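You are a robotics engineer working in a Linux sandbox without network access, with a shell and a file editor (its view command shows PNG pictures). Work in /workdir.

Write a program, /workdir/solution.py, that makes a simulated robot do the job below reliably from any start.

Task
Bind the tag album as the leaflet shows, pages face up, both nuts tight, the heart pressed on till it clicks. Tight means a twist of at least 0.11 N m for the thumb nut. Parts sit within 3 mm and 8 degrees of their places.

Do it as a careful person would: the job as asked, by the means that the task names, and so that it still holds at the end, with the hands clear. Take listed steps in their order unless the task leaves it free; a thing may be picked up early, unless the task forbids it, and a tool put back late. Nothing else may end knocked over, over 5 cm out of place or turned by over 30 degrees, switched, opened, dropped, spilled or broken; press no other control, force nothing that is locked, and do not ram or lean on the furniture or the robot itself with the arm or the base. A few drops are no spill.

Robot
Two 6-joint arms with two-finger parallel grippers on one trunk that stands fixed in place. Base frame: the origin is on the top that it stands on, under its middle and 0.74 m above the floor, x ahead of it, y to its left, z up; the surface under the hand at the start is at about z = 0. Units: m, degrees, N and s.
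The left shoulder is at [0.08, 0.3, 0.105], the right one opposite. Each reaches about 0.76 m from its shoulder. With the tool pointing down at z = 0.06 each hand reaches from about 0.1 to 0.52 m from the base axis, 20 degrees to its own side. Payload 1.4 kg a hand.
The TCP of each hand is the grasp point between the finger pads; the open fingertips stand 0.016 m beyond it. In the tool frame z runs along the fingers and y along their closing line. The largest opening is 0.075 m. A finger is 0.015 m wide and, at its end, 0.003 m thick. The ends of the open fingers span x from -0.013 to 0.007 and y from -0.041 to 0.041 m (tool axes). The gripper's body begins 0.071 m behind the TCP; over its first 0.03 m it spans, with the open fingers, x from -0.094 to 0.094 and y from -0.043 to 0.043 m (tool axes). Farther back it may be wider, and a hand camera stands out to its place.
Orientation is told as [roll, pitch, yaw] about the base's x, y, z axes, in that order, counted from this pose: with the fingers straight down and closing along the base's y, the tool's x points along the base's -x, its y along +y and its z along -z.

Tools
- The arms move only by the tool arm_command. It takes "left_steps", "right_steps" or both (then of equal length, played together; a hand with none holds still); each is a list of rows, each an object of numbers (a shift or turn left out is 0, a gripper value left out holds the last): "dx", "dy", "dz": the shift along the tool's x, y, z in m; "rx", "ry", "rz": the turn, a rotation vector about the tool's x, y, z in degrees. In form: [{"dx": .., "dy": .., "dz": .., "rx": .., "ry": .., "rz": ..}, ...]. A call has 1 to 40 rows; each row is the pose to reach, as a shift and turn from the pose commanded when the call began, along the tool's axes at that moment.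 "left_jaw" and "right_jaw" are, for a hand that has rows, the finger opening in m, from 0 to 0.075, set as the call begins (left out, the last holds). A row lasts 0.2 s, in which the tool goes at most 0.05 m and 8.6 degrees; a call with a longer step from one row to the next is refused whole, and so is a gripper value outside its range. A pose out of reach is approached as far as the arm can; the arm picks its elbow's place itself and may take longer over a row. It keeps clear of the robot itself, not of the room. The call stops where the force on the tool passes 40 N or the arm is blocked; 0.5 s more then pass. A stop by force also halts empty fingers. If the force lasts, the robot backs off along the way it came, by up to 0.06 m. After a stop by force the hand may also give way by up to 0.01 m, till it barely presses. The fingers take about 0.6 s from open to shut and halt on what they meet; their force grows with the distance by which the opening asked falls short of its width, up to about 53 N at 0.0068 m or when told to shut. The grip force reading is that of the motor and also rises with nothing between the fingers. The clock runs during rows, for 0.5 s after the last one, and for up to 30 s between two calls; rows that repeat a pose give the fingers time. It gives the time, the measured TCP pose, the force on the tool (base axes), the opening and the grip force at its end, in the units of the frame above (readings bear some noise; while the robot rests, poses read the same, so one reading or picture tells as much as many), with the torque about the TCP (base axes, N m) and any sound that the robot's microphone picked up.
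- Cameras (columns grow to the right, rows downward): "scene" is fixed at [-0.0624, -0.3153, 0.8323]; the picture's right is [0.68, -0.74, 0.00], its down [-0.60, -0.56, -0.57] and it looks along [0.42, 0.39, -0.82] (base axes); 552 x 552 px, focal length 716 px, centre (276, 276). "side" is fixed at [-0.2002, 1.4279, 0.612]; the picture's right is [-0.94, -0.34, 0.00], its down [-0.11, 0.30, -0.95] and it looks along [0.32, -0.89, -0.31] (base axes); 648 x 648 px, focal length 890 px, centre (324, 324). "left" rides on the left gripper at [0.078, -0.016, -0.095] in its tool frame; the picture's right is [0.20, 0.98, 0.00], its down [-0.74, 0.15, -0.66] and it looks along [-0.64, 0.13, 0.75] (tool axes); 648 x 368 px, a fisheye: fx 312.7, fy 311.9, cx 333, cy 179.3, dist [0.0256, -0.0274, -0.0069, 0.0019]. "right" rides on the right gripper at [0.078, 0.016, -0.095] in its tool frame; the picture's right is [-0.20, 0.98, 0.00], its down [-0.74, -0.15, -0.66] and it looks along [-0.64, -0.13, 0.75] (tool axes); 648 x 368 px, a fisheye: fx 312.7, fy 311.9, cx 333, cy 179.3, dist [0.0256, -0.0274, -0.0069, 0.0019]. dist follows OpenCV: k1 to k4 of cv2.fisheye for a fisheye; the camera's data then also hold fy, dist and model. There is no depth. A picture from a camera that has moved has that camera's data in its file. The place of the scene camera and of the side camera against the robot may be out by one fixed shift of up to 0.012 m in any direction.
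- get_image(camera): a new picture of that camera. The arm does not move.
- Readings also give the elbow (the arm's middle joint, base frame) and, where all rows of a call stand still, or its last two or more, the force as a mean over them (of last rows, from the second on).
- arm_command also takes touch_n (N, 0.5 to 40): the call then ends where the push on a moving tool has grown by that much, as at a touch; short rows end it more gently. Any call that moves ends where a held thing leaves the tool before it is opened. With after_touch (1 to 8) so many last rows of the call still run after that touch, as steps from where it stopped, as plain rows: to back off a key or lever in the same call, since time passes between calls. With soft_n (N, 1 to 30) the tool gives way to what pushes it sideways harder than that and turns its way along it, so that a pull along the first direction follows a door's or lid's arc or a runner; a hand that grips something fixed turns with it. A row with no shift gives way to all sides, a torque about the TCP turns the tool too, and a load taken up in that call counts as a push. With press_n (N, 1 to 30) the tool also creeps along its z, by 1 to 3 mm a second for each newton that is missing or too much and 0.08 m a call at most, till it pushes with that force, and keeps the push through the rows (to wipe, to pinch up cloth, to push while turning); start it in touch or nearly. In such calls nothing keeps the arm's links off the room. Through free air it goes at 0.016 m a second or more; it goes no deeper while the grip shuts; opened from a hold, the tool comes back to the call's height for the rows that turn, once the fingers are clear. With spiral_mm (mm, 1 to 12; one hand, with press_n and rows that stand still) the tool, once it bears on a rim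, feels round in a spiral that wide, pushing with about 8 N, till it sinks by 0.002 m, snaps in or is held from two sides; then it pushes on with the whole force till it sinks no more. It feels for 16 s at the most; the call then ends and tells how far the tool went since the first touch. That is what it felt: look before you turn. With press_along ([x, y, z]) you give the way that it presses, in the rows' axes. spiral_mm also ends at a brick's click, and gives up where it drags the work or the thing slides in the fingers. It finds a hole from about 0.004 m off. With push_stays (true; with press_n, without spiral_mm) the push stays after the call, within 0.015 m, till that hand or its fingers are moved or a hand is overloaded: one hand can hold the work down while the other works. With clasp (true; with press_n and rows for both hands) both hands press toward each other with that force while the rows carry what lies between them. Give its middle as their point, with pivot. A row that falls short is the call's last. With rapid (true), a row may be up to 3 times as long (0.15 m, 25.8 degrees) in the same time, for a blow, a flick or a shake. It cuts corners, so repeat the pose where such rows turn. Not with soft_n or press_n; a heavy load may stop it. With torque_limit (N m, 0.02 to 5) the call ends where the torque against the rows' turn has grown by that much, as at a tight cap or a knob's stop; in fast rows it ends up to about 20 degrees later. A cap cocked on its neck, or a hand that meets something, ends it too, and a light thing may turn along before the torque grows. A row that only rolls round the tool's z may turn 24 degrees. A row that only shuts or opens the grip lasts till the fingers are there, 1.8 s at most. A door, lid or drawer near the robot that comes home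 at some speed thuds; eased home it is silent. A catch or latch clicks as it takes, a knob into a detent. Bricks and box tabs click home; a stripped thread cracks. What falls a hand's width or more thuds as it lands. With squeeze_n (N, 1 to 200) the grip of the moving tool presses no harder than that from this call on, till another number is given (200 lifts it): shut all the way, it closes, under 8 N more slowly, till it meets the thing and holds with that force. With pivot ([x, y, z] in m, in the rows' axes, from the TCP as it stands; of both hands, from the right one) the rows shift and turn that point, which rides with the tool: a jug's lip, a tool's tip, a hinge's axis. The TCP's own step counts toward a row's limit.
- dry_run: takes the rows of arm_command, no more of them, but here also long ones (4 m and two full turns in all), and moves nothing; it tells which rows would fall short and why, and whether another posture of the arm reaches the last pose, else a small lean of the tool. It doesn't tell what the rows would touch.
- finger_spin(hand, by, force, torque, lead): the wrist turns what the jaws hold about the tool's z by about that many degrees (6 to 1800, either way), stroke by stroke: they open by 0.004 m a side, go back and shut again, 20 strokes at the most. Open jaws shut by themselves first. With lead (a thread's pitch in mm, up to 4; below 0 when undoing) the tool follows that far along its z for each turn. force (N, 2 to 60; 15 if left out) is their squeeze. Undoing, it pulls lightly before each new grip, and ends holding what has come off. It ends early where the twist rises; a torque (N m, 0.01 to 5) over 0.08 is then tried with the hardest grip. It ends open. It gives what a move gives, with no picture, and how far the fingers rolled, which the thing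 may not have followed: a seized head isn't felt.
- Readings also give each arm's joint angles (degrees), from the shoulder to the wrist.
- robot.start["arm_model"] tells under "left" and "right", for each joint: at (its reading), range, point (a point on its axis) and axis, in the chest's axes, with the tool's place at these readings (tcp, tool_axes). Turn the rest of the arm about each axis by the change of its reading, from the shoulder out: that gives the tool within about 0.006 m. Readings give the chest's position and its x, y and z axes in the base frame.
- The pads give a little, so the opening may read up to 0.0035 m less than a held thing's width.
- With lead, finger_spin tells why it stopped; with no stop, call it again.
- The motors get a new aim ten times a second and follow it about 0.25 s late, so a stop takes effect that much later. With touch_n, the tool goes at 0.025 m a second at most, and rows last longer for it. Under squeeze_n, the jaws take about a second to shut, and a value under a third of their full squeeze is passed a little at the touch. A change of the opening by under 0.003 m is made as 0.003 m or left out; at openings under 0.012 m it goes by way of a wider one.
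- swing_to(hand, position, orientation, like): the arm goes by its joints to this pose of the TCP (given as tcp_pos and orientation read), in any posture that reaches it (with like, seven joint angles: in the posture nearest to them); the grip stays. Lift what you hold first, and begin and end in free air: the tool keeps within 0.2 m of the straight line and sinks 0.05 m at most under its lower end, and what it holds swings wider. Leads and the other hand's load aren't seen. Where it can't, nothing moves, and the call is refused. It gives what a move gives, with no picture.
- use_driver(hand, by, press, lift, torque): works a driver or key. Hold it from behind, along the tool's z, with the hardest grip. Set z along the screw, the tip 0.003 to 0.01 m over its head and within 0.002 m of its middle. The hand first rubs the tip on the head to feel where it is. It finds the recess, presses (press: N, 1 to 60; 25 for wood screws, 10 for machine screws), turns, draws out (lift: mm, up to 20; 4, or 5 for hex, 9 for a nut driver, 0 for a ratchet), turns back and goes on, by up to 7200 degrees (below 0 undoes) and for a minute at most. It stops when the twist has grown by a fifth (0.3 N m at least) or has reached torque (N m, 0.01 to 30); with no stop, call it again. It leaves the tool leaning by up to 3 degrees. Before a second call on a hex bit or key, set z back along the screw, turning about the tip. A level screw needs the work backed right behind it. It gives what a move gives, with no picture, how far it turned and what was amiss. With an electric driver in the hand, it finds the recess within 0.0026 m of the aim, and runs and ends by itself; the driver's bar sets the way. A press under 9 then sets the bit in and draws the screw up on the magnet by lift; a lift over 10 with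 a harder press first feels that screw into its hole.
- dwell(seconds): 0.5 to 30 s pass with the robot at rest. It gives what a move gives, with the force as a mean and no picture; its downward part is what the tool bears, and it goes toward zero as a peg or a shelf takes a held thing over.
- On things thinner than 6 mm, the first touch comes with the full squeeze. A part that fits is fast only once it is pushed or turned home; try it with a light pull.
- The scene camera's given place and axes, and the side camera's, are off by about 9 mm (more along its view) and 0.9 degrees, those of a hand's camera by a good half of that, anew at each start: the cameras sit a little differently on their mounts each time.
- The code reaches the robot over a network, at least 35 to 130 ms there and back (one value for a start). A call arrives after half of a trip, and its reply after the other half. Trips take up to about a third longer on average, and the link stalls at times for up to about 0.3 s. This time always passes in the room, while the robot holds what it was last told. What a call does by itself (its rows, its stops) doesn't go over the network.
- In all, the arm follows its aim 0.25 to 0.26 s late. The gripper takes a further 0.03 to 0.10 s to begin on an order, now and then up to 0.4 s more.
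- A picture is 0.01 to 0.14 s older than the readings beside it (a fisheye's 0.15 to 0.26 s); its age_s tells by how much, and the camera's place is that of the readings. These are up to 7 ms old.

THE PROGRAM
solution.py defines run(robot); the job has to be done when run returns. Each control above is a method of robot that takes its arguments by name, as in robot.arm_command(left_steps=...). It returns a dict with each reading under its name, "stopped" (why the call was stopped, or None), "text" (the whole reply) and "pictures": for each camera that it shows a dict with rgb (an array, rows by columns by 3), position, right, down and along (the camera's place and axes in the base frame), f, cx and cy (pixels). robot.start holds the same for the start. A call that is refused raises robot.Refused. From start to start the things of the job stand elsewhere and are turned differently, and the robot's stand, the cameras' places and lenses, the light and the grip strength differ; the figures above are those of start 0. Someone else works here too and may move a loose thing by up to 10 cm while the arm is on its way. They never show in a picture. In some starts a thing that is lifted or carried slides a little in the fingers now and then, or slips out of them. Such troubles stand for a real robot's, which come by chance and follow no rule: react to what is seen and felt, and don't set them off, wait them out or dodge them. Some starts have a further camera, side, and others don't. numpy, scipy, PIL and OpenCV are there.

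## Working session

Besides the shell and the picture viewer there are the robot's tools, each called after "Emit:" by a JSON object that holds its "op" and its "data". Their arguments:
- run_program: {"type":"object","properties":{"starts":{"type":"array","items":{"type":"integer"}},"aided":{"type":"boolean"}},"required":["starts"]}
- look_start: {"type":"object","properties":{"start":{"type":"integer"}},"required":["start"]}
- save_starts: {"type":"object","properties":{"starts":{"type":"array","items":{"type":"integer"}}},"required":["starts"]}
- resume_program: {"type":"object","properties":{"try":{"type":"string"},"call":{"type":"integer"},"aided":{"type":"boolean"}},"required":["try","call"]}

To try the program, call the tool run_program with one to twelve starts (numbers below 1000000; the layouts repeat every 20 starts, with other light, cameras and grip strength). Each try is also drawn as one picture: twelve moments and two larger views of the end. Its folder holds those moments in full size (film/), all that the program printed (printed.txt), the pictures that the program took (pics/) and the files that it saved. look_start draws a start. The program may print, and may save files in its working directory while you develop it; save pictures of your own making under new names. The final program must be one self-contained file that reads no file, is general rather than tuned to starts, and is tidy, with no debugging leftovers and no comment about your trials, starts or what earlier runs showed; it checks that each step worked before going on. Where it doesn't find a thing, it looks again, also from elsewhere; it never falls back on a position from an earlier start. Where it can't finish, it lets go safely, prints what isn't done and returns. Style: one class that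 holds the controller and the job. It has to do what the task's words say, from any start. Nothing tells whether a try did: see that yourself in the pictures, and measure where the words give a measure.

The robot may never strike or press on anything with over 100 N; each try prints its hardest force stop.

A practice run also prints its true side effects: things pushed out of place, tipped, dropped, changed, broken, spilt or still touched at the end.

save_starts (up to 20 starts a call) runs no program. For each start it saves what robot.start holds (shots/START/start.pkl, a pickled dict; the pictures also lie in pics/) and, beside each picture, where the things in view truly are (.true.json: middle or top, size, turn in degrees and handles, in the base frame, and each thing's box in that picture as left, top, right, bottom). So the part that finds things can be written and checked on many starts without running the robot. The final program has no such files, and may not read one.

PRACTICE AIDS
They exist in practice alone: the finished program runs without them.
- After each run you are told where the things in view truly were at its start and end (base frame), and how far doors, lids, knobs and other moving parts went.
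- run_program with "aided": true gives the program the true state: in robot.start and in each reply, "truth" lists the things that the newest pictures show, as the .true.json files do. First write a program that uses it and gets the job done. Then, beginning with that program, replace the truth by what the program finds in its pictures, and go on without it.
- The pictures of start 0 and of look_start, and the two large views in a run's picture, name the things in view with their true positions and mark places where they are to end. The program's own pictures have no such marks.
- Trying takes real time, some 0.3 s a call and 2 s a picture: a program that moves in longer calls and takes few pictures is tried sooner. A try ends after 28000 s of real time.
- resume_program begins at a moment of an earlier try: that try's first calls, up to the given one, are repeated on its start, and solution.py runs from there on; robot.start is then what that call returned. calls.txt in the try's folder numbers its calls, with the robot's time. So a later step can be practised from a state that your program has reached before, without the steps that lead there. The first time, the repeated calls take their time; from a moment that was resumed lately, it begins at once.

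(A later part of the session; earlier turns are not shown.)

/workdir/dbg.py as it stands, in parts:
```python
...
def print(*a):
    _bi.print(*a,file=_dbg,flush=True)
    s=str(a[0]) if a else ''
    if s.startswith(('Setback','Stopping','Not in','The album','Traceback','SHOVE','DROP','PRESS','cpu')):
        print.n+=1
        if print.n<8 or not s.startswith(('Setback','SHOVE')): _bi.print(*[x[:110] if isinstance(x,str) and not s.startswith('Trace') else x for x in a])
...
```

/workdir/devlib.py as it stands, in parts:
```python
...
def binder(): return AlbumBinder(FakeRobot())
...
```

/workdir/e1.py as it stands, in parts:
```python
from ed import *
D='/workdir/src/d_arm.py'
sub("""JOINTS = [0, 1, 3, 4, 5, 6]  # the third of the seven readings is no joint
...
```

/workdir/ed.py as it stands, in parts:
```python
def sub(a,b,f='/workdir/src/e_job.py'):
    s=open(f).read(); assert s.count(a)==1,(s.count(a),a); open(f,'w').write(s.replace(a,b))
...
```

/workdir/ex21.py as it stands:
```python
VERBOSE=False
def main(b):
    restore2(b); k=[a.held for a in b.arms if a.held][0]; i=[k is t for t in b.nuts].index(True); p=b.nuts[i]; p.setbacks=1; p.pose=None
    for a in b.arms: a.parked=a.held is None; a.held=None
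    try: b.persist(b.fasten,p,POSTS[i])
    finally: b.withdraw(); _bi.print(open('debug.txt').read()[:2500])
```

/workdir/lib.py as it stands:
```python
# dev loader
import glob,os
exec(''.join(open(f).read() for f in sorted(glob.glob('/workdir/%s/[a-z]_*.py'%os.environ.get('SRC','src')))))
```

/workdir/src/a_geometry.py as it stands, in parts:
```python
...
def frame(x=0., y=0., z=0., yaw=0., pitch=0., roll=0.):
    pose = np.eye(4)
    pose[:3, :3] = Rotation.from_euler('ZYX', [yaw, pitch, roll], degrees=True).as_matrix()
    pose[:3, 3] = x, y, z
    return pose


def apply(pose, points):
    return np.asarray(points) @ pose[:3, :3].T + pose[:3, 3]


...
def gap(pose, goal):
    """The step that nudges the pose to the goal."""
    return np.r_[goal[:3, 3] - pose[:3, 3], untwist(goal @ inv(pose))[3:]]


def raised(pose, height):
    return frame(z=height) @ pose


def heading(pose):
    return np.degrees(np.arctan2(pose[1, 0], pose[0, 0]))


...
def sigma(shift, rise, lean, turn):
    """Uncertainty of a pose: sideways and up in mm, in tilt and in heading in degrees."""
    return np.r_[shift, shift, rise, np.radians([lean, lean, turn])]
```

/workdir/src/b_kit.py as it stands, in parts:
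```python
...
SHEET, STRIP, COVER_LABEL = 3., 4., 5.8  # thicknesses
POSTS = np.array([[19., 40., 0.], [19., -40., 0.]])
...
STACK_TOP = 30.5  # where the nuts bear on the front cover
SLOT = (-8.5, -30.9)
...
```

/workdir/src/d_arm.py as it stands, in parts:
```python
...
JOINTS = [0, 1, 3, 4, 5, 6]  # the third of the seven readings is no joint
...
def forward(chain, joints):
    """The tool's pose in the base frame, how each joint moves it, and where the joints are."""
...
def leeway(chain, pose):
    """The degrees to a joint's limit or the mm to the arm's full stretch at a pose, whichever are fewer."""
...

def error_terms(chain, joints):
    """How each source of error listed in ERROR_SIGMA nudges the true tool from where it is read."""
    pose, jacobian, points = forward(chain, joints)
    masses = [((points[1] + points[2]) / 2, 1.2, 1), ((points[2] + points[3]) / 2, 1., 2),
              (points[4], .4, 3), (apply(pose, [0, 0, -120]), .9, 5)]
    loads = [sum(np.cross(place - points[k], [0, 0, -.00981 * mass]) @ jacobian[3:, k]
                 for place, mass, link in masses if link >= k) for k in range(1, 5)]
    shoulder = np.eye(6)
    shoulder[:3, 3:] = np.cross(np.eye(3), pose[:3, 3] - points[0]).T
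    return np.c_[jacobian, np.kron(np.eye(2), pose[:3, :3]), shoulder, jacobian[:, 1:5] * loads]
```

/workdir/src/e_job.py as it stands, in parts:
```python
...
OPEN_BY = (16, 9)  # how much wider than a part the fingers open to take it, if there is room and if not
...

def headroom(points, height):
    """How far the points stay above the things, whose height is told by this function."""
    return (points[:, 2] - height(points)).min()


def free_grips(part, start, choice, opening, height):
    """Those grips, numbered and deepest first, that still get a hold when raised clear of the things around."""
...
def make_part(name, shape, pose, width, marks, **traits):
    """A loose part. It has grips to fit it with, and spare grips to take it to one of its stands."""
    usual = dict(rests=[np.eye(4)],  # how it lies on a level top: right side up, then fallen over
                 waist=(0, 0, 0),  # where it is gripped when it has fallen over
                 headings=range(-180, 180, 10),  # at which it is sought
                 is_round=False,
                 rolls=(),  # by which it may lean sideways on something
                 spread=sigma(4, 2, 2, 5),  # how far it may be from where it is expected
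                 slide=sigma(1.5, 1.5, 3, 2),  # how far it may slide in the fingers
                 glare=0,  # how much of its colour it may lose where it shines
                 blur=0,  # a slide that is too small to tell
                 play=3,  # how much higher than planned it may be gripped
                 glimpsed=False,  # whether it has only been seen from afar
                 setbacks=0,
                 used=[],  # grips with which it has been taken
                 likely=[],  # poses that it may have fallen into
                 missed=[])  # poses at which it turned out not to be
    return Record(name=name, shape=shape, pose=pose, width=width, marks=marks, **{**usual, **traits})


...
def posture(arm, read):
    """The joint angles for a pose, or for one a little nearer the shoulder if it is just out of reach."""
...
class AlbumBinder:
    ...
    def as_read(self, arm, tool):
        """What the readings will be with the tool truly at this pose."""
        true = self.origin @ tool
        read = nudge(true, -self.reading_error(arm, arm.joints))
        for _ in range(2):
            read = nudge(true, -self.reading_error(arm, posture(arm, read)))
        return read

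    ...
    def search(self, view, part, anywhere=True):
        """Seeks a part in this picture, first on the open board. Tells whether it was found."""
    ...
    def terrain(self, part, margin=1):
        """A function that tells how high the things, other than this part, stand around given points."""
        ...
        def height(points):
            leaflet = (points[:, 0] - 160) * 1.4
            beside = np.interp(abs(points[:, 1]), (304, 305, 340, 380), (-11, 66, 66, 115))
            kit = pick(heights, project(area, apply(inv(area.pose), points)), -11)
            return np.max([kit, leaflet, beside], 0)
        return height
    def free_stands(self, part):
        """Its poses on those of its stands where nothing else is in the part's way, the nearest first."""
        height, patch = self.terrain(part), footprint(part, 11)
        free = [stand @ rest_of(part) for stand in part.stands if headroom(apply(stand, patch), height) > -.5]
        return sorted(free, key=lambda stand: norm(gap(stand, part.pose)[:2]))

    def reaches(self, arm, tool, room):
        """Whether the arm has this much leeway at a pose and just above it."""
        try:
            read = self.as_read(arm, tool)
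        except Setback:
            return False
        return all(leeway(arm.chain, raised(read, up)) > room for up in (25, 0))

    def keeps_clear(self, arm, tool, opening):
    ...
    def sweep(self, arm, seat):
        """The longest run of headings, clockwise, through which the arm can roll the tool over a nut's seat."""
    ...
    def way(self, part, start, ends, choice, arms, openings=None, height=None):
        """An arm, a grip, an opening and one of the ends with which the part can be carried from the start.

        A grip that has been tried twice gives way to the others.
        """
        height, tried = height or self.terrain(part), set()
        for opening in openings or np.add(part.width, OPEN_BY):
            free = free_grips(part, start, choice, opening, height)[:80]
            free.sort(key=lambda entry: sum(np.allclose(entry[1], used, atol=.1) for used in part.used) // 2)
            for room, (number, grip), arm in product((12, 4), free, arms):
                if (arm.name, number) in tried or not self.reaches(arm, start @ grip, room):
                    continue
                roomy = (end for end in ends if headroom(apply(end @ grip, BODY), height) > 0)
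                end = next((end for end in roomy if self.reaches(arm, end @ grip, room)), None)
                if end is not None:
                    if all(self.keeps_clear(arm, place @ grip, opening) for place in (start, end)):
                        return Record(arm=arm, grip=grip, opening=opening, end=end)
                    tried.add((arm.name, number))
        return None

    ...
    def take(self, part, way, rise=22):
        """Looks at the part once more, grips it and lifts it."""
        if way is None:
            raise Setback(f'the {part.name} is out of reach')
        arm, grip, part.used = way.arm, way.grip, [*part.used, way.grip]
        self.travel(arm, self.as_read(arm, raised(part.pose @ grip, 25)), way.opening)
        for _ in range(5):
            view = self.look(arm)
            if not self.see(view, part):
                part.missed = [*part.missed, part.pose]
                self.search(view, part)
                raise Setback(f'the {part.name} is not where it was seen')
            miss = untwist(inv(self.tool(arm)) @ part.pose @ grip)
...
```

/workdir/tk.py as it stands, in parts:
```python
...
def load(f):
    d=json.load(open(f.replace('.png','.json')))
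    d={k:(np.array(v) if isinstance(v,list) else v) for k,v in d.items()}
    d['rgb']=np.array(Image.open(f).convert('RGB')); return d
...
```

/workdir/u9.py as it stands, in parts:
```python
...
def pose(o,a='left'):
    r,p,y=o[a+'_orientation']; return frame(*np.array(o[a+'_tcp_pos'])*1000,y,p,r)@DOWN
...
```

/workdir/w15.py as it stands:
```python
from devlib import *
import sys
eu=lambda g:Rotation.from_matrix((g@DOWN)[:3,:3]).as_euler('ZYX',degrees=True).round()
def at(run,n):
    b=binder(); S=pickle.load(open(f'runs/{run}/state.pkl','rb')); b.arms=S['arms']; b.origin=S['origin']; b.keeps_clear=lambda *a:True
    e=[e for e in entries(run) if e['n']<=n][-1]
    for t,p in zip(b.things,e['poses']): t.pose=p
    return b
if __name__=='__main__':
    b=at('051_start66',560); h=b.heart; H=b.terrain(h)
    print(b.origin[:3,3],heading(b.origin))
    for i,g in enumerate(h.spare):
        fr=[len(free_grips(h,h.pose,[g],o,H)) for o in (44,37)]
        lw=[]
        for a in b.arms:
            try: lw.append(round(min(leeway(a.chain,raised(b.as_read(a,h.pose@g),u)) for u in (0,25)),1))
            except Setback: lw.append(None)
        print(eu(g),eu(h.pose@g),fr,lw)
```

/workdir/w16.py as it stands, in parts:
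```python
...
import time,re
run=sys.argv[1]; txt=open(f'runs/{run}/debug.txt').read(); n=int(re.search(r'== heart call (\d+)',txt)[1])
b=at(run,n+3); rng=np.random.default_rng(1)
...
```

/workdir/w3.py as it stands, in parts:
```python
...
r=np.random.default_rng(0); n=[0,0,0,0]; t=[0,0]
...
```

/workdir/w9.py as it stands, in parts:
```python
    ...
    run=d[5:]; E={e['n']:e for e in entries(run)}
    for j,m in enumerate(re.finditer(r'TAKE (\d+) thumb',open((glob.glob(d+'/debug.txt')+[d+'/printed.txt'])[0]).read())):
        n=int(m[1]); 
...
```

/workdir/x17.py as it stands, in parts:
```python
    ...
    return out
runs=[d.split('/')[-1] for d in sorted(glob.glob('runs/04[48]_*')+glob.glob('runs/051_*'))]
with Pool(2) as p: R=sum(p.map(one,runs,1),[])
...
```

View /workdir/v/a.png

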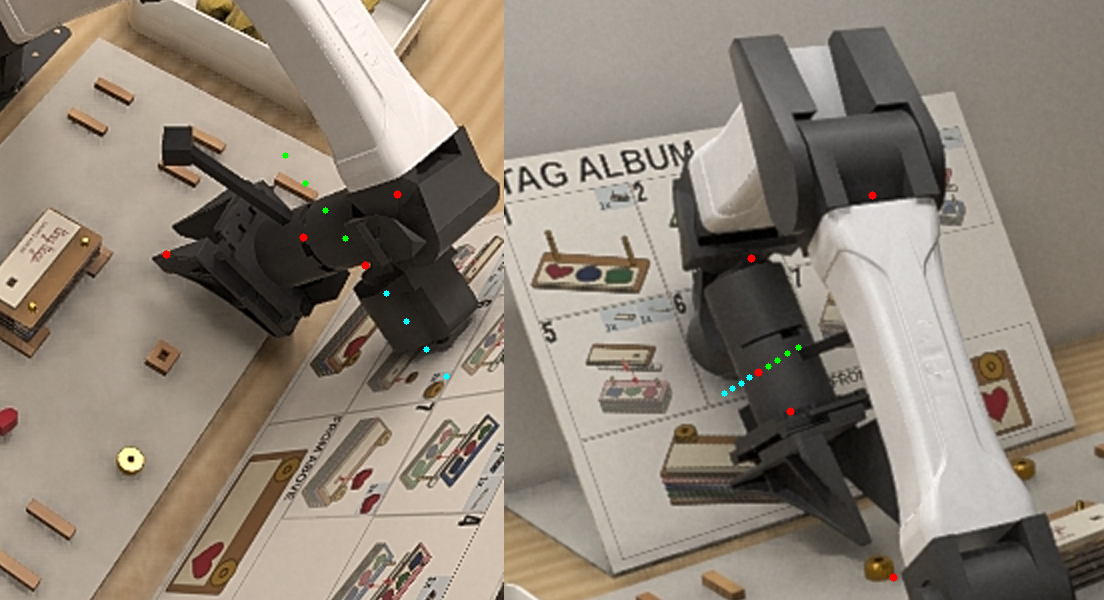

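```bash
cd /workdir; cat > z2.py <<'P'
from devlib import *
import sys,re
for run in sorted(glob.glob('runs/04[89]_*')+glob.glob('runs/05[0-4]_*')):
    try: S=pickle.load(open(run+'/state.pkl','rb')); C=pickle.load(open(run+'/calls.pkl','rb'))
    except Exception as e: continue
    O=S['origin']
    if O is None: continue
    out=[]
    for a in S['arms']:
        rows=[]
        for n,k,kw,o in C:
            if k=='arm_command' and a.name+'_steps' in kw:
                j=np.radians(o[a.name+'_joint angles'])[JOINTS]; p,J,pts=forward(a.chain,j)
                ax=J[3:,4]; down=(pts[4]-pts[3]); down-=ax*(down@ax); down/=norm(down)
                H=apply(inv(O),[pts[4]+68*ax+30*down])[0]
                rows.append((168+H[2]/1.8-H[0],n,H.round(),apply(inv(O),p[:3,3]).round()))
        if rows: out.append(min(rows,key=lambda r:r[0]))
    print(run[5:],' | '.join('%5.0f n%4d %s %s'%r for r in out))
P
python z2.py
```

```text
048_start21    44 n 155 [208. 129. 150.] [ 93. 184.  21.] |   322 n   7 [  -9. -149.  261.] [  -8. -147.  124.]
048_start22    -4 n 531 [245. -49. 132.] [ 86. -76.  26.] |   253 n   9 [  40. -186.  226.] [  36. -195.   89.]
048_start40    38 n 424 [217.  47. 156.] [94. 46. 19.] |   191 n 221 [  65. -203.  159.] [  86. -167.   24.]
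048_start41    45 n 168 [206. 132. 150.] [ 90. 185.  22.] |   322 n   7 [  -9. -149.  261.] [  -7. -147.  124.]
048_start42    -1 n 501 [242. -47. 130.] [ 83. -74.  25.] |   254 n   9 [  41. -186.  227.] [  37. -194.   91.]
048_start43    16 n 548 [247.  59. 170.] [142.  90.  25.] |   170 n 255 [  89. -175.  163.] [ 112. -164.   24.]
048_start44    24 n 568 [ 228. -174.  152.] [133. -66.  20.] |   297 n   9 [  15. -122.  261.] [  10. -129.  124.]
048_start45   113 n 307 [109. 171.  97.] [-79. 183.  18.] |   299 n   9 [  13. -118.  261.] [   8. -125.  124.]
048_start47    58 n 226 [206. 138. 172.] [102. 173.  24.] |   167 n 504 [  88. -124.  157.] [ 88. -72.  21.]
048_start48    56 n 159 [201.  92. 160.] [102. 175.  22.] |   146 n 550 [114. -83. 165.] [131. -60.  26.]
048_start49   111 n 289 [105. 178.  85.] [-89. 170.  25.] |   295 n   7 [  18. -119.  260.] [  12. -127.  124.]
048_start50    66 n 160 [191.  81. 160.] [ 94. 171.  23.] |   217 n 227 [  42. -189.  163.] [  63. -188.   23.]
049_start45   271 n  82 [  21. -132.  224.] [-27.  -9.  73.]
050_start45   271 n  45 [  21. -132.  224.] [-27.  -9.  73.]
051_start45    60 n 440 [206. 139. 175.] [114. 200.  29.] |   209 n 532 [  52. -195.  166.] [  82. -186.   30.]
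051_start49    48 n 224 [208. 152. 158.] [100. 199.  21.] |   190 n 279 [  68. -202.  163.] [  90. -188.   25.]
051_start52    54 n 160 [203. 155. 161.] [ 98. 202.  23.] |   179 n 215 [  80. -198.  164.] [ 100. -187.   26.]
051_start55    56 n 247 [198. 139. 156.] [ 95. 221.  21.] |   152 n 761 [ 96. -35. 145.] [75. 44. 22.]
051_start57    63 n 190 [198. 127. 167.] [103. 201.  23.] |   162 n 560 [  89. -198.  151.] [  45. -187.   21.]
051_start59    -6 n 559 [228. -16.  98.] [ 56. -74.  21.] |   296 n   7 [  -1. -212.  229.] [   5. -213.   92.]
051_start61    44 n 175 [207. 156. 150.] [ 91. 205.  21.] |   169 n 252 [  87. -189.  159.] [  66. -149.   25.]
051_start62    -7 n 549 [247. -48. 131.] [ 88. -74.  26.] |   254 n   9 [  41. -187.  228.] [  37. -195.   91.]
051_start64    26 n 590 [ 227. -176.  153.] [133. -68.  20.] |   176 n 305 [  81. -209.  162.] [  91. -208.   22.]
051_start66    62 n 154 [204. 168. 176.] [103. 208.  25.] |   133 n 660 [121. -61. 155.] [122. -17.  24.]
051_start67    23 n 319 [232.  95. 157.] [130.  82.  21.] |   167 n 515 [  87. -122.  155.] [ 85. -70.  19.]
051_start71    42 n 178 [211. 131. 153.] [ 99. 189.  20.] |   204 n 231 [  50. -252.  156.] [  69. -216.   21.]
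052_start59    81 n 107 [173.  38. 155.] [70. 99. 16.]
053_start66   345 n   1 [ -0. 471. 319.] [-109.  422.  154.] |   151 n  14 [ 98. -65. 147.] [128. -12.  22.]
054_start25    59 n 481 [206. 137. 175.] [115. 199.  28.] |   214 n 600 [  46. -196.  165.] [  78. -187.   29.]
054_start26    63 n 297 [204. 166. 177.] [104. 206.  26.] |   174 n 519 [  82. -165.  160.] [ 113. -207.   25.]
054_start31    43 n 248 [211. 131. 154.] [100. 190.  22.] |   202 n 385 [  51. -174.  152.] [  67. -135.   18.]
054_start37   -16 n 867 [220.  92.  65.] [ 24. 112.  14.] |   160 n 824 [  92. -203.  151.] [  47. -192.   21.]
054_start42    51 n 238 [203. 174. 155.] [ 93. 200.  20.] |   254 n   9 [  40. -187.  227.] [  36. -195.   91.]
054_start55    57 n 290 [198. 139. 156.] [ 95. 221.  22.] |   156 n 624 [  99. -132.  155.] [ 145. -139.   24.]
```

```bash
cd /workdir; cp -r src src_v10; cat > e14.py <<'P'
from ed import *
sub('''def error_terms(chain, joints):''','''def knuckle(chain, joints):
    """The corner of the wrist's motor that stands out farthest, in the base frame."""
    _, jacobian, points = forward(chain, joints)
    pitching, outward = jacobian[3:, 3:5].T
    return points[4] + 68 * outward + 30 * np.cross(pitching, outward)


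def error_terms(chain, joints):''','src/d_arm.py')
sub('''def headroom(points, height):''','''def leaflet(points):
    """How high the leaflet, which leans behind the board, stands at these points."""
    return (points[:, 0] - 165) * 1.8


def headroom(points, height):''')
sub('''            leaflet = (points[:, 0] - 160) * 1.4
''','')
sub("return np.max([kit, leaflet, beside], 0)","return np.max([kit, leaflet(points), beside], 0)")
sub('''        """Whether the arm has this much leeway at a pose and just above it."""
        try:
            read = self.as_read(arm, tool)
        except Setback:
            return False
        return all(leeway(arm.chain, raised(read, up)) > room for up in (25, 0))
''','''        """Whether the arm has this much leeway at a pose and just above it, with its wrist off the leaflet."""
        try:
            read = self.as_read(arm, tool)
            wrist = apply(inv(self.origin), [knuckle(arm.chain, posture(arm, read))])
        except Setback:
            return False
        return headroom(wrist, leaflet) > -15 and all(leeway(arm.chain, raised(read, up)) > room for up in (25, 0))
''')
P
cat ed.py; python e14.py; python - <<'P'
from devlib import *
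b=binder()
for a in b.arms:
    j=a.joints; p,J,pts=forward(a.chain,j); print(J[3:].T.round(1).tolist(), pts[4], knuckle(a.chain,j))
P
```

```text
def sub(a,b,f='/workdir/src/e_job.py'):
    s=open(f).read(); assert s.count(a)==1,(s.count(a),a); open(f,'w').write(s.replace(a,b))
def method(name,text,f='/workdir/src/e_job.py'):
    import re
    s=open(f).read(); m=re.search(r'^    def %s\(.*?(?=^    def |^    # ----|^    @static|^\S|\Z)'%name,s,re.S|re.M); assert m,name
    open(f,'w').write(s[:m.start()]+(text.strip('\n')+'\n\n' if text.strip() else '')+s[m.end():])
def func(name,text,f):
    import re
    s=open(f).read(); m=re.search(r'^def %s\(.*?(?=^def |^# ---|^class |^[A-Z_]+ = |\Z)'%name,s,re.S|re.M); assert m,name
    open(f,'w').write(s[:m.start()]+(text.strip('\n')+'\n\n\n' if text.strip() else '')+s[m.end():])
[[0.0, 0.0, -1.0], [0.0, 1.0, 0.0], [0.0, 1.0, 0.0], [0.0, 1.0, 0.0], [1.0, -0.0, -0.0], [0.0, 0.0, 1.0]] [484.35 297.   274.51] [551.6  296.54 242.87]
[[0.0, 0.0, 1.0], [-0.0, 1.0, 0.0], [-0.0, 1.0, -0.0], [-0.0, 1.0, 0.0], [-1.0, -0.0, 0.0], [-0.0, 0.0, -1.0]] [ 486.78 -297.1   281.96] [ 419.87 -297.57  314.31]
```

```bash
cd /workdir; cat > e15.py <<'P'
from ed import *
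sub('''    pitching, outward = jacobian[3:, 3:5].T
    return points[4] + 68 * outward + 30 * np.cross(pitching, outward)
''','''    outward = jacobian[3:, 4] * np.sign(jacobian[3:, 4] @ (points[4] - points[5]))
    return points[4] + 68 * outward + 30 * np.cross(jacobian[3:, 3], outward)
''','src/d_arm.py')
sub("(points[:, 0] - 165) * 1.8","(points[:, 0] - 170) * 1.8")
sub("headroom(wrist, leaflet) > -15","headroom(wrist, leaflet) > 0")
sub('''        A grip that has been tried twice gives way to the others.
        """
        height, tried = height or self.terrain(part), set()
        for opening in openings or np.add(part.width, OPEN_BY):
            free = free_grips(part, start, choice, opening, height)[:80]
            free.sort(key=lambda entry: sum(np.allclose(entry[1], used, atol=.1) for used in part.used) // 2)
''','''        A grip that has been tried twice at this place gives way to the others, and is given up after four times.
        """
        def uses(entry):
            return sum(norm(gap(start @ entry[1], used) / sigma(6, 6, 6, 8)) < 1 for used in part.used) // 2

        height, tried = height or self.terrain(part), set()
        for opening in openings or np.add(part.width, OPEN_BY):
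            free = free_grips(part, start, choice, opening, height)[:80]
            free = sorted((entry for entry in free if uses(entry) < 2), key=uses)
''')
sub("arm, grip, part.used = way.arm, way.grip, [*part.used, way.grip]","arm, grip, part.used = way.arm, way.grip, [*part.used, part.pose @ way.grip]")
sub("used=[],  # grips with which it has been taken","used=[],  # poses of the tool with which it has been taken")
P
python e15.py; ./mk.sh; cat lib.py | head; grep -h "TAKE" runs/051_start62/debug.txt runs/051_start59/debug.txt; grep -n "LAYBY\|==" runs/051_start59/debug.txt
```

```text
1853 solution.py
# dev loader
import glob,os
exec(''.join(open(f).read() for f in sorted(glob.glob('/workdir/%s/[a-z]_*.py'%os.environ.get('SRC','src')))))
TAKE 15 spine strip left 32 [ 0.   0.  14.5] [-90.   0.   0.] ()
TAKE 45 green page left 72 [ 0.  0. 15.] [-90.   0.   0.] ()
TAKE 73 spine strip left 32 [ 0.   0.  14.5] [-90.   0.   0.] ()
TAKE 101 blue page left 72 [ 0. 38. 15.] [90.  0.  0.] ()
TAKE 126 spine strip left 32 [ 0.   0.  14.5] [-90.   0.   0.] ()
TAKE 148 pink page left 72 [ 0.  0. 15.] [-90.   0.   0.] ()
TAKE 174 spine strip left 32 [ 0.   0.  17.5] [-90.   0.   0.] ()
TAKE 218 front cover left 72 [-0.   2.9 15.8] [-90. -12.   0.] ()
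TAKE 245 thumb nut left 36 [-0. -0. 20.] [-120.    0.    0.] ()
TAKE 379 thumb nut left 36 [ 0. -0. 20.] [-120.    0.    0.] ()
TAKE 397 thumb nut left 36 [-0.  0. 20.] [-120.    0.    0.] ()
TAKE 532 heart left 44 [ 1.9 -0.  18.9] [180.  13.   0.] ()
TAKE 545 heart left 44 [ 1.9  0.  19.8] [ -0. -13.   0.] ()
TAKE 13 spine strip left 32 [ 0.   0.  14.5] [-90.   0.   0.] ()
TAKE 45 green page left 72 [ 0.  0. 15.] [-90.   0.   0.] ()
TAKE 67 spine strip left 32 [ 0.   0.  14.5] [-90.   0.   0.] ()
TAKE 97 blue page left 72 [ 0.  0. 15.] [-90.   0.   0.] ()
TAKE 127 spine strip left 32 [ 0.   0.  14.5] [-90.   0.   0.] ()
TAKE 161 pink page left 72 [ 0.  0. 15.] [-90.   0.   0.] ()
TAKE 176 pink page left 72 [ 0.   0.  17.6] [-90.   0.   0.] ()
TAKE 189 pink page left 72 [ 0.  -0.  17.6] [-90.   0.   0.] ()
TAKE 202 pink page left 72 [  0.  -20.   17.6] [-90.   0.   0.] ()
TAKE 215 pink page left 72 [  0.  -20.   17.6] [-90.   0.   0.] ()
TAKE 237 spine strip left 32 [ 0.   0.  17.5] [-90.   0.   0.] ()
TAKE 263 front cover left 72 [-0.   2.9 15.8] [-90. -12.   0.] ()
TAKE 288 thumb nut left 36 [ 0.  0. 20.] [-120.    0.    0.] ()
TAKE 411 thumb nut left 36 [-0.  0. 20.] [60.  0.  0.] ()
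TAKE 537 heart left 44 [-3.8 -0.  18. ] [180.  39.   0.] ()
TAKE 551 heart left 44 [ 5.  0. 19.] [-0.  0.  0.] ()
4:== spine strip call 10 t 39
7:== green page call 43 t 121
9:== spine strip call 65 t 172
12:== blue page call 95 t 242
15:== spine strip call 125 t 314
18:== pink page call 159 t 396
40:== spine strip call 235 t 606
42:== front cover call 261 t 669
44:== thumb nut call 281 t 717
49:== thumb nut call 404 t 1016
54:== heart call 527 t 1303
57:LAYBY 544 heart [ 45.  -85.    5.3] 45.00000000000001
```

```bash
cd /workdir; ls runs | tail -80 | tr '\n' ' '; sed -n 18,40p runs/051_start59/debug.txt; cat > z3.py <<'P'
from w15 import *
import re
from multiprocessing import Pool
def plan(run):
    out=[]; T=open(f'runs/{run}/debug.txt').read()
    marks=[(m[1],int(m[2])) for m in re.finditer(r'== (.*?) call (\d+)',T)]
    if len(marks)<11: return run,['short']
    for i,(name,n) in enumerate(marks):
        tk=re.search(r'TAKE (\d+) '+name,T[T.index(f'== {name} call {n} '):]); b=at(run,int(tk[1]))
        k=i//2
        if i<8:
            part=(b.strips,b.sheets)[i%2][k]; level=SHEET+k*7+4*(i%2)
            ends=[b.posts.pose@p for p in ([frame(19,0,level,y) for y in(0,180)] if i%2==0 else [frame(z=level)])]; arms=b.arms
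        elif i<10:
            part=b.nuts[i-8]; seat=frame(*apply(b.posts.pose,POSTS[i-8])[:2],STACK_TOP); ends=[seat@frame(yaw=y) for y in(0,90,-90,180)]
            sw={a.name:len(b.sweep(a,seat)) for a in b.arms}; arms=sorted(b.arms,key=lambda a:-sw[a.name]); arms=[a for a in arms if sw[a.name]>max(6,.6*sw[arms[0].name])]; out.append(str(list(sw.values())))
        else:
            part=b.heart; ends=[b.cover.pose@frame(*SLOT,SHEET+COVER_LABEL)]; arms=b.arms
        if part.pose is None: out.append('?'); continue
        w=b.way(part,part.pose,ends,part.grips,arms)
        f=lambda w:w.arm.name[0]+'%d/%d'%tuple(eu(w.grip)[:2])
        if w: out.append(f(w)); continue
        suitable=(s for s in b.free_stands(part) if b.way(part,s,ends,part.grips,arms))
        for s in islice(suitable,20):
            d=b.way(part,part.pose,[s],part.spare,b.arms)
            if d: out.append('D(%s>%d,%d,%d>%s)'%(f(d),*s[:2,3],heading(s),f(b.way(part,s,ends,part.grips,arms)))); break
        else: out.append('SHOVE')
    return run,out
if __name__=='__main__':
    runs={}
    for r in sorted(glob.glob('runs/04[5-8]_*')+glob.glob('runs/051_*')):
        if os.path.exists(r+'/debug.txt') and '== heart' in open(r+'/debug.txt').read(): runs[int(r.split('start')[1])%20]=r[5:]
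    with Pool(8) as p:
        for r,o in p.imap(plan,[runs[k] for k in sorted(runs)]): print(r,*o,flush=True)
P
nproc; export OMP_NUM_THREADS=1 OPENBLAS_NUM_THREADS=1; time python z3.py > /tmp/new.txt; SRC=src_v10 python z3.py > /tmp/old.txt; cut -c1-220 /tmp/new.txt; diff /tmp/old.txt /tmp/new.txt
```

```text
035_start3 036_start15 036_start2 036_start3 036_start7 037_start0 037_start9 038_start10 038_start11 039_start10 039_start11 039_start12 040_start20 040_start23 040_start25 040_start26 040_start28 040_start29 041_start25 041_start26 041_start30 041_start31 041_start32 041_start33 041_start34 041_start36 042_start34 043_start34 044_start21 044_start22 044_start24 044_start27 044_start35 044_start37 044_start38 044_start39 044_start46 044_start51 044_start53 044_start54 045_start21 046_start21 047_start37 048_start21 048_start22 048_start40 048_start41 048_start42 048_start43 048_start44 048_start45 048_start47 048_start48 048_start49 048_start50 049_start45 050_start45 051_start45 051_start49 051_start52 051_start55 051_start57 051_start59 051_start61 051_start62 051_start64 051_start66 051_start67 051_start71 052_start59 053_start66 054_start25 054_start26 054_start31 054_start37 054_start42 054_start55 055_start26 056_start25 057_start25 == pink page call 159 t 396
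TAKE 161 pink page left 72 [ 0.  0. 15.] [-90.   0.   0.] ()
   [169 arm_command] stopped in row 12 (left hand): the held thing left the tool; the commanded pose is now the measured one | left joints allow a turn about the tool's z of: [40.0, -200.0] / stopped in row 12 (left hand): the held thing left the tool; the commanded pose is now the measured one
Setback: the left arm was stopped: stopped in row 12 (left hand): the held thing left the tool; the commanded pose is now the measured one [169].
  search 172 pink page (array([61.63, 99.19,  0.  ]), 0, 0, 'rest', 0)
  search 174 pink page (array([61.8 , 98.89,  0.  ]), 0, 0, 'rest', 0)
TAKE 176 pink page left 72 [ 0.   0.  17.6] [-90.   0.   0.] ()
   [182 arm_command] stopped in row 4 (left hand): the held thing left the tool; the commanded pose is now the measured one | left joints allow a turn about the tool's z of: [30.0, -210.0] / stopped in row 4 (left hand): the held thing left the tool; the commanded pose is now the measured one
Setback: the left arm was stopped: stopped in row 4 (left hand): the held thing left the tool; the commanded pose is now the measured one [182].
  search 185 pink page (array([61.1 , 99.06,  0.  ]), -1, 0, 'rest', 0)
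  search 187 pink page (array([61.11, 98.98,  0.  ]), -1, 0, 'rest', 0)
TAKE 189 pink page left 72 [ 0.  -0.  17.6] [-90.   0.   0.] ()
   [195 arm_command] stopped in row 3 (left hand): the held thing left the tool; the commanded pose is now the measured one | left joints allow a turn about the tool's z of: [30.0, -210.0] / stopped in row 3 (left hand): the held thing left the tool; the commanded pose is now the measured one
Setback: the left arm was stopped: stopped in row 3 (left hand): the held thing left the tool; the commanded pose is now the measured one [195].
  search 198 pink page (array([61.92, 98.86,  0.  ]), -1, 0, 'rest', 0)
  search 200 pink page (array([61.93, 98.88,  0.  ]), -1, 0, 'rest', 0)
TAKE 202 pink page left 72 [  0.  -20.   17.6] [-90.   0.   0.] ()
   [208 arm_command] stopped in row 4 (left hand): the held thing left the tool; the commanded pose is now the measured one | left joints allow a turn about the tool's z of: [40.0, -200.0] / stopped in row 4 (left hand): the held thing left the tool; the commanded pose is now the measured one
Setback: the left arm was stopped: stopped in row 4 (left hand): the held thing left the tool; the commanded pose is now the measured one [208].
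  search 211 pink page (array([62.73, 99.24,  0.  ]), 0, 0, 'rest', 0)
  search 213 pink page (array([62.69, 99.12,  0.  ]), 0, 0, 'rest', 0)
TAKE 215 pink page left 72 [  0.  -20.   17.6] [-90.   0.   0.] ()
== spine strip call 235 t 606
2
048_start40 l-90/0 l-90/0 l-90/-12 l-90/0 r-90/-12 l-90/0 r-90/-12 r90/-12 [31, 0] l-150/0 [31, 6] l90/0 D(l134/39>45,85,-45>l0/-26)
051_start61 l-90/0 l-90/0 l-90/0 l-90/0 l-90/-12 l-90/0 l-90/-24 r90/-12 [31, 0] l-120/0 [31, 3] l-150/0 l0/0
051_start62 l-90/0 l-90/0 l-90/0 l-90/0 l-90/0 l-90/0 l-90/0 l-90/-12 [31, 0] l-120/0 [31, 0] l-120/0 D(l134/26>75,-85,-45>l0/-26)
048_start43 l-90/0 l-90/0 l-90/-12 l-90/0 r-90/-12 l-90/0 r-90/-12 r90/-12 [31, 2] l-120/0 [31, 31] r-30/0 D(l0/-39>75,85,0>l0/-26)
051_start64 l-90/0 l-90/0 l-90/0 l-90/0 l-90/0 l-90/0 l90/12 r90/-12 [31, 0] l-150/0 [31, 6] l-90/0 l180/26
051_start45 l90/0 l-90/0 l90/0 l-90/0 l90/0 l-90/0 l90/0 r90/-12 [31, 0] l-120/0 [31, 31] l-150/0 r0/-13
051_start66 r-90/0 l-90/0 r-90/0 l-90/-12 r-90/0 l-90/-12 r-90/-12 r90/0 [31, 8] l-120/0 [2, 31] r-90/0 D(r180/0>75,-85,-89>r0/0)
051_start67 l-90/-12 l-90/0 r-90/-12 l-90/0 r-90/-12 l-90/0 r-90/-12 r90/-12 [31, 2] l90/0 [7, 31] D(l-60/-24>75,-85,0>r-60/0) D(r46/-26>45,-85,0>r0/-26)
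048_start48 r-90/0 l-90/0 r-90/0 l-90/0 r-90/0 l-90/0 r-90/0 r90/0 [31, 8] D(r-60/0>75,-85,0>l60/0) [31, 31] l-150/0 D(r46/-39>75,-85,0>r0/-26)
051_start49 l-90/0 l-90/0 l-90/0 l-90/0 l90/0 l-90/0 l90/0 r90/-12 [31, 0] l-120/0 [31, 31] l-150/0 l180/26
048_start50 r-90/0 l-90/0 r-90/0 l-90/0 r-90/0 l-90/0 r-90/-12 r90/0 [31, 7] l-120/0 [31, 31] l-150/0 l0/-13
051_start71 l-90/0 l-90/0 l-90/0 l-90/0 l-90/-12 l-90/0 l-90/-24 r90/-24 [31, 0] l-120/0 [31, 0] D(l-60/-24>75,-85,0>l-150/0) r0/-26
051_start52 l-90/0 l-90/0 l-90/0 l-90/0 l-90/0 l-90/0 l90/0 r90/-12 [31, 0] l-120/0 [31, 14] l-150/0 l0/-26
051_start55 r-90/0 l-90/0 r-90/0 l-90/0 r-90/0 l-90/0 r-90/0 r90/0 [31, 31] l-150/0 [4, 31] r-90/0 r0/-13
051_start57 l90/0 l-90/0 l90/0 l-90/0 r-90/0 l-90/0 r-90/0 r90/0 [31, 31] l-120/0 [31, 31] l-150/0 r0/-13
051_start59 l-90/0 l-90/0 l-90/0 l-90/0 l-90/0 l-90/0 l-90/0 l-90/-12 [31, 0] l-120/0 [31, 0] l60/0 D(l134/26>45,-85,-45>l0/-26)
7c7
< 051_start66 r-90/0 l-90/0 r-90/0 l-90/-12 r-90/0 l-90/-12 r-90/-12 r90/0 [31, 8] l-120/0 [2, 31] r-90/0 D(r134/-26>75,-85,-45>r0/-26)
---
> 051_start66 r-90/0 l-90/0 r-90/0 l-90/-12 r-90/0 l-90/-12 r-90/-12 r90/0 [31, 8] l-120/0 [2, 31] r-90/0 D(r180/0>75,-85,-89>r0/0)
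14c14
< 051_start55 r-90/0 l-90/0 r-90/0 l-90/0 r-90/0 l-90/0 r-90/0 r90/0 [31, 31] l-150/0 [4, 31] D(r-30/-24>75,-115,0>r-60/0) r0/-13
---
> 051_start55 r-90/0 l-90/0 r-90/0 l-90/0 r-90/0 l-90/0 r-90/0 r90/0 [31, 31] l-150/0 [4, 31] r-90/0 r0/-13
real	0m37.587s
user	1m10.071s
sys	0m0.543s
```

```bash
cd /workdir; diff <(grep -A8 "^def free_grips" src_v7/e_job.py) <(grep -A8 "^def free_grips" src/e_job.py); ./st2.sh 054_start25 652 ex21.py
```

```text
5c5
<         rise = max(0, .6 - headroom(apply(start @ grip, hand), height))
---
>         rise = max(0, -.5 - headroom(apply(start @ grip, hand), height))
1973 solution.py
```

Emit:
{"op": "resume_program", "data": {"try": "054_start25", "call": 652, "aided": true}}

```text
start 25: the program ran to its end; ended at 2205 s after 348 calls; force stops 0; side effects: none; picture: runs/058_start25/film.png
truly, at the start (base frame, m): spine strip middle [0.207, 0.005, 0.021], turned 0.0 degrees; album page middle [0.277, 0.32, 0.022], turned -90.0 degrees; spine strip middle [0.207, -0.041, 0.021], turned 0.0 degrees; album page middle [0.177, 0.32, 0.022], turned -90.0 degrees; spine strip middle [0.207, -0.087, 0.021], turned 0.0 degrees; album page middle [0.372, 0.32, 0.022], turned -90.0 degrees; spine strip middle [0.207, -0.133, 0.021], turned 0.0 degrees; album front cover middle [0.367, -0.075, 0.023], turned -90.0 degrees; thumb nut middle [0.389, 0.024, 0.017], turned 120.0 degrees; thumb nut middle [0.405, 0.214, 0.017], turned 19.0 degrees; heart brad middle [0.299, -0.012, 0.018], turned 43.0 degrees; folded teal t-shirt middle [0.232, -0.284, 0.03], turned -89.0 degrees; folded teal t-shirt middle [0.238, -0.279, 0.01], turned -91.0 degrees; album leaflet middle [0.542, 0.12, 0.133], turned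 -90.0 degrees; album kit board middle [0.272, 0.12, 0.01], turned -90.0 degrees; album back cover middle [0.237, 0.12, 0.029], turned -90.0 degrees
truly, at the end (base frame, m): album page middle [0.237, 0.12, 0.021], turned -90.0 degrees; album page middle [0.237, 0.119, 0.028], turned -90.0 degrees; album page middle [0.237, 0.119, 0.035], turned -91.0 degrees; album front cover middle [0.236, 0.119, 0.043], turned -91.0 degrees; thumb nut middle [0.389, 0.024, 0.017], turned 120.0 degrees; thumb nut middle [0.256, 0.16, 0.047], turned -42.0 degrees; heart brad middle [0.29, -0.01, 0.018], turned 40.0 degrees; folded teal t-shirt middle [0.232, -0.284, 0.03], turned -89.0 degrees; folded teal t-shirt middle [0.238, -0.279, 0.01], turned -91.0 degrees; yellow t-shirt middle [0.264, 0.533, 0.037], its own corners (two of the hem, then the upper outer ends) [[0.278, 0.484, 0.005], [0.218, 0.502, 0.006], [0.177, 0.531, 0.005], [0.277, 0.568, 0.006]], the middle of its top edge [0.218, 0.515, 0.051], 18% lying open; t-shirt basket middle [0.252, 0.53, 0.033], turned 0.0 degrees; album back cover middle [0.237, 0.12, 0.029], turned -91.0 degrees; album kit board middle [0.272, 0.12, 0.01], turned -90.0 degrees; album leaflet middle [0.542, 0.12, 0.133], turned -90.0 degrees
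arch 2 thumb nut (array([-22.01,  68.07,   3.93]), 0, 22, 'rest', 0)
  search 4 thumb nut (array([-21.78,  68.31,   3.9 ]), 1, 22, 'rest', 0)
TAKE 9 thumb nut left 36 [-0.  0. 20.] [90.  0.  0.] ()
  search 14 thumb nut (array([-22.7 ,  65.62,   5.31]), -1, 34, 'rest', 0)
Setback: the thumb nut is not where it was seen [14].
TAKE 20 thumb nut left 36 [ 0. -0. 20.] [-90.   0.   0.] ()
  search 23 thumb nut None
Setback: the thumb nut is not where it was seen [23].
  search 26 thumb nut (array([-18.46,  66.81,  10.05]), 156, 0, 'rest', 2)
  search 28 thumb nut (array([-29.38,  73.48,  10.05]), 152, 0, 'rest', 2)
SHOVE 52 thumb nut
  after 56
Setback: the thumb nut is out of reach [56].
  search 58 thumb nut (array([-21.39,  63.75,  10.05]), 106, 0, 'rest', 2)
TAKE 60 thumb nut left 36 [-11.9   0.   14.2] [  0. -59.  -0.] ()
  search 63 thumb nut (array([-22.1 ,  65.77,   5.45]), 1, 29, 'rest', 0)
Setback: the thumb nut is not where it was seen [63].
  search 67 thumb nut (array([-22.52,  67.27,   4.66]), 0, 28, 'rest', 0)
TAKE 72 thumb nut left 36 [ 0. -0. 20.] [-90.   0.   0.] ()
  search 76 thumb nut None
Setback: the thumb nut is not where it was seen [76].
  search 79 thumb nut None
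  search 81 thumb nut None
  search 83 thumb nut None
  search 86 thumb nut None
  search 88 thumb nut None
  search 92 thumb nut (array([-24.9 ,  63.12,  10.05]), 73, 0, 'rest', 2)
  search 94 thumb nut None
  search 98 thumb nut None
Setback: the thumb nut is not where it was seen [98].
  search 100 thumb nut None
  search 103 thumb nut (array([-21.46,  72.09,  -0.  ]), 0, 0, 'rest', 0)
  search 105 thumb nut (array([-23.44,  66.07,   4.62]), -2, 30, 'rest', 0)
TAKE 110 thumb nut left 36 [ 0. -0. 20.] [90.  0.  0.] ()
  search 116 thumb nut (array([-22.49,  69.89,   0.  ]), 0, 0, 'rest', 0)
Setback: the thumb nut lies otherwise than it seemed [116].
TAKE 124 thumb nut left 36 [-0.   5.7 21.5] [-90. -24.   0.] ()
  search 129 thumb nut None
Setback: the thumb nut is not where it was seen [129].
  search 132 thumb nut (array([-22.85,  68.63,   4.3 ]), -1, 22, 'rest', 0)
  search 134 thumb nut (array([-28.58,  74.48,  10.05]), -43, 0, 'rest', 2)
SHOVE 158 thumb nut
  after 162
Setback: the thumb nut is out of reach [162].
  search 164 thumb nut None
  search 168 thumb nut None
Setback: the thumb nut is not where it was seen [168].
  search 170 thumb nut None
  search 173 thumb nut (array([-17.56,  69.35,  10.05]), 180, 0, 'rest', 2)
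  search 175 thu
cpu 201.860861723 t 2204.6
```

```bash
cd /workdir; tail -n +45 runs/058_start25/debug.txt | cut -c1-170
```

```text
Setback: the thumb nut is out of reach [162].
  search 164 thumb nut None
  search 168 thumb nut None
Setback: the thumb nut is not where it was seen [168].
  search 170 thumb nut None
  search 173 thumb nut (array([-17.56,  69.35,  10.05]), 180, 0, 'rest', 2)
  search 175 thumb nut (array([-20.91,  69.94,   0.  ]), 0, 0, 'rest', 0)
TAKE 182 thumb nut left 36 [-0.   5.7 21.5] [-90. -24.  -0.] ()
  search 193 thumb nut None
Setback: the thumb nut has shifted in the fingers [196].
LAYBY 196 thumb nut [ 15. 115.   0.] 0.0
  search 202 thumb nut (array([ 17.17, 115.02,   0.  ]), 0, 0, 'rest', 0)
TAKE 207 thumb nut left 36 [-0. -0. 20.] [-120.    0.    0.] ()
  search 211 thumb nut (array([ 16.27, 113.96,  12.  ]), 159, 0, 'rest', 1)
Setback: the thumb nut lies otherwise than it seemed [211].
TAKE 220 thumb nut left 36 [-0.  -0.  -6.5] [-180.    0. -180.] ()
  search 224 thumb nut (array([ 17.11, 114.76,  12.  ]), -176, 0, 'rest', 1)
  held: opening 18.9 grip [ 0.1 -0.  -6.6] [-176.   -0. -180.]
LAYBY 227 thumb nut [ 15. 115.  12.] -90.00000000000001
TAKE 233 thumb nut left 36 [-7.2  0.  -5.9] [180. -31. 180.] ()
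  search 239 thumb nut (array([ 16.81, 113.71,  12.  ]), 172, 0, 'rest', 1)
  held: opening 18.9 grip [-7.4  0.9 -6.4] [ 173.  -31. -180.]
LAYBY 242 thumb nut [  8.97 115.    12.2 ] 180.0
  search 248 thumb nut (array([ -3.07, 117.45,   0.  ]), 0, 0, 'rest', 0)
TAKE 253 thumb nut left 36 [ 0. -0. 20.] [-120.    0.    0.] ()
  search 257 thumb nut (array([ -4.17, 117.28,   0.  ]), 0, 0, 'rest', 0)
  stroke 334 left 31 z 33.4 free 0.07 [0.12 0.2  0.14]
  stroke 343 left 31 z 32.1 free 0.07 [0.27 0.18 0.22]
cpu 201.860861723 t 2204.6
```

```bash
cd /workdir; cat x7.py; python x7.py 058_start25 nut 2 4 14 23 26 28 58 63 76 79 103 116
```

```text
# x7.py RUN word n... : crops around the true thing nearest the last
from devlib import *
import sys
run,word=sys.argv[1:3]; C={n:(k,kw,o) for n,k,kw,o in pickle.load(open(f'runs/{run}/calls.pkl','rb'))}
B=[np.array(t['centre'][:2])*1000 for n in C for t in C[n][2].get('truth') or [] if 'board' in t['name']][0]
E={e['n']:e for e in entries(run)}; o=[]
for n in map(int,sys.argv[3:]):
    e=E[n]; v=getview(run,e); T=[(np.array(t['centre'])*1000-np.r_[B,10.5],t) for t in C[n][2]['truth'] if word in t['name']]
    T=[x for x in T if x[0][1]<10] or T
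    print(n,[(c.round(1),t['tilt'],t['yaw'],round(norm(c-v.pose[:3,3]))) for c,t in T])
    if T:
        c=crop(v,T[0][0],50,240).copy(); cv2.putText(c,str(n),(3,14),0,.5,(255,0,0),1); o.append(c)
sheet(o,5)
2 [(array([117. , -96. ,   6.5]), 0, 120.0, 372)]
4 [(array([117. , -96. ,   6.5]), 0, 120.0, 391)]
14 [(array([117. , -96. ,   6.5]), 0, 120.0, 232)]
23 [(array([117. , -96. ,   6.5]), 0, 120.0, 342)]
26 [(array([117. , -96. ,   6.5]), 0, 120.0, 378)]
28 [(array([117. , -96. ,   6.5]), 0, 120.0, 375)]
58 [(array([117. , -96. ,   6.5]), 0, 120.0, 388)]
63 [(array([117. , -96. ,   6.5]), 0, 120.0, 261)]
76 [(array([117. , -96. ,   6.5]), 0, 120.0, 336)]
79 [(array([117. , -96. ,   6.5]), 0, 120.0, 378)]
103 [(array([117. , -96. ,   6.5]), 0, 120.0, 345)]
116 [(array([117. , -96. ,   6.5]), 0, 120.0, 248)]
```

```bash
cd /workdir; sed -i 's/T=\[x for x in T if x\[0\]\[1\]<10\] or T/T=[x for x in T if x[0][1]*float(os.environ.get("S",1))<10] or T/' x7.py; S=-1 python x7.py 058_start25 nut 2 4 14 23 26 28 58 63 76 79 103 116 129 134 175
```

```text
2 [(array([-22. ,  70. ,   9.5]), 150, -169.0, 236)]
4 [(array([-22. ,  70. ,   9.5]), 150, -169.0, 245)]
14 [(array([-22. ,  70. ,   9.5]), 150, -169.0, 143)]
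23 [(array([-22. ,  70. ,   9.5]), 150, -169.0, 151)]
26 [(array([-22. ,  70. ,   9.5]), 150, -169.0, 246)]
28 [(array([-22. ,  70. ,   9.5]), 150, -169.0, 245)]
58 [(array([-22. ,  70. ,   9.5]), 150, -169.0, 246)]
63 [(array([-22. ,  70. ,   9.5]), 150, -169.0, 165)]
76 [(array([-22. ,  70. ,   9.5]), 150, -169.0, 143)]
79 [(array([-22. ,  70. ,   9.5]), 150, -169.0, 243)]
103 [(array([-22. ,  70. ,   9.5]), 150, -169.0, 229)]
116 [(array([-22. ,  70. ,   9.5]), 150, -169.0, 143)]
129 [(array([-22. ,  70. ,   9.5]), 150, -169.0, 141)]
134 [(array([-22. ,  70. ,   9.5]), 151, -169.0, 245)]
175 [(array([-22. ,  70. ,   9.5]), 151, -169.0, 245)]
```

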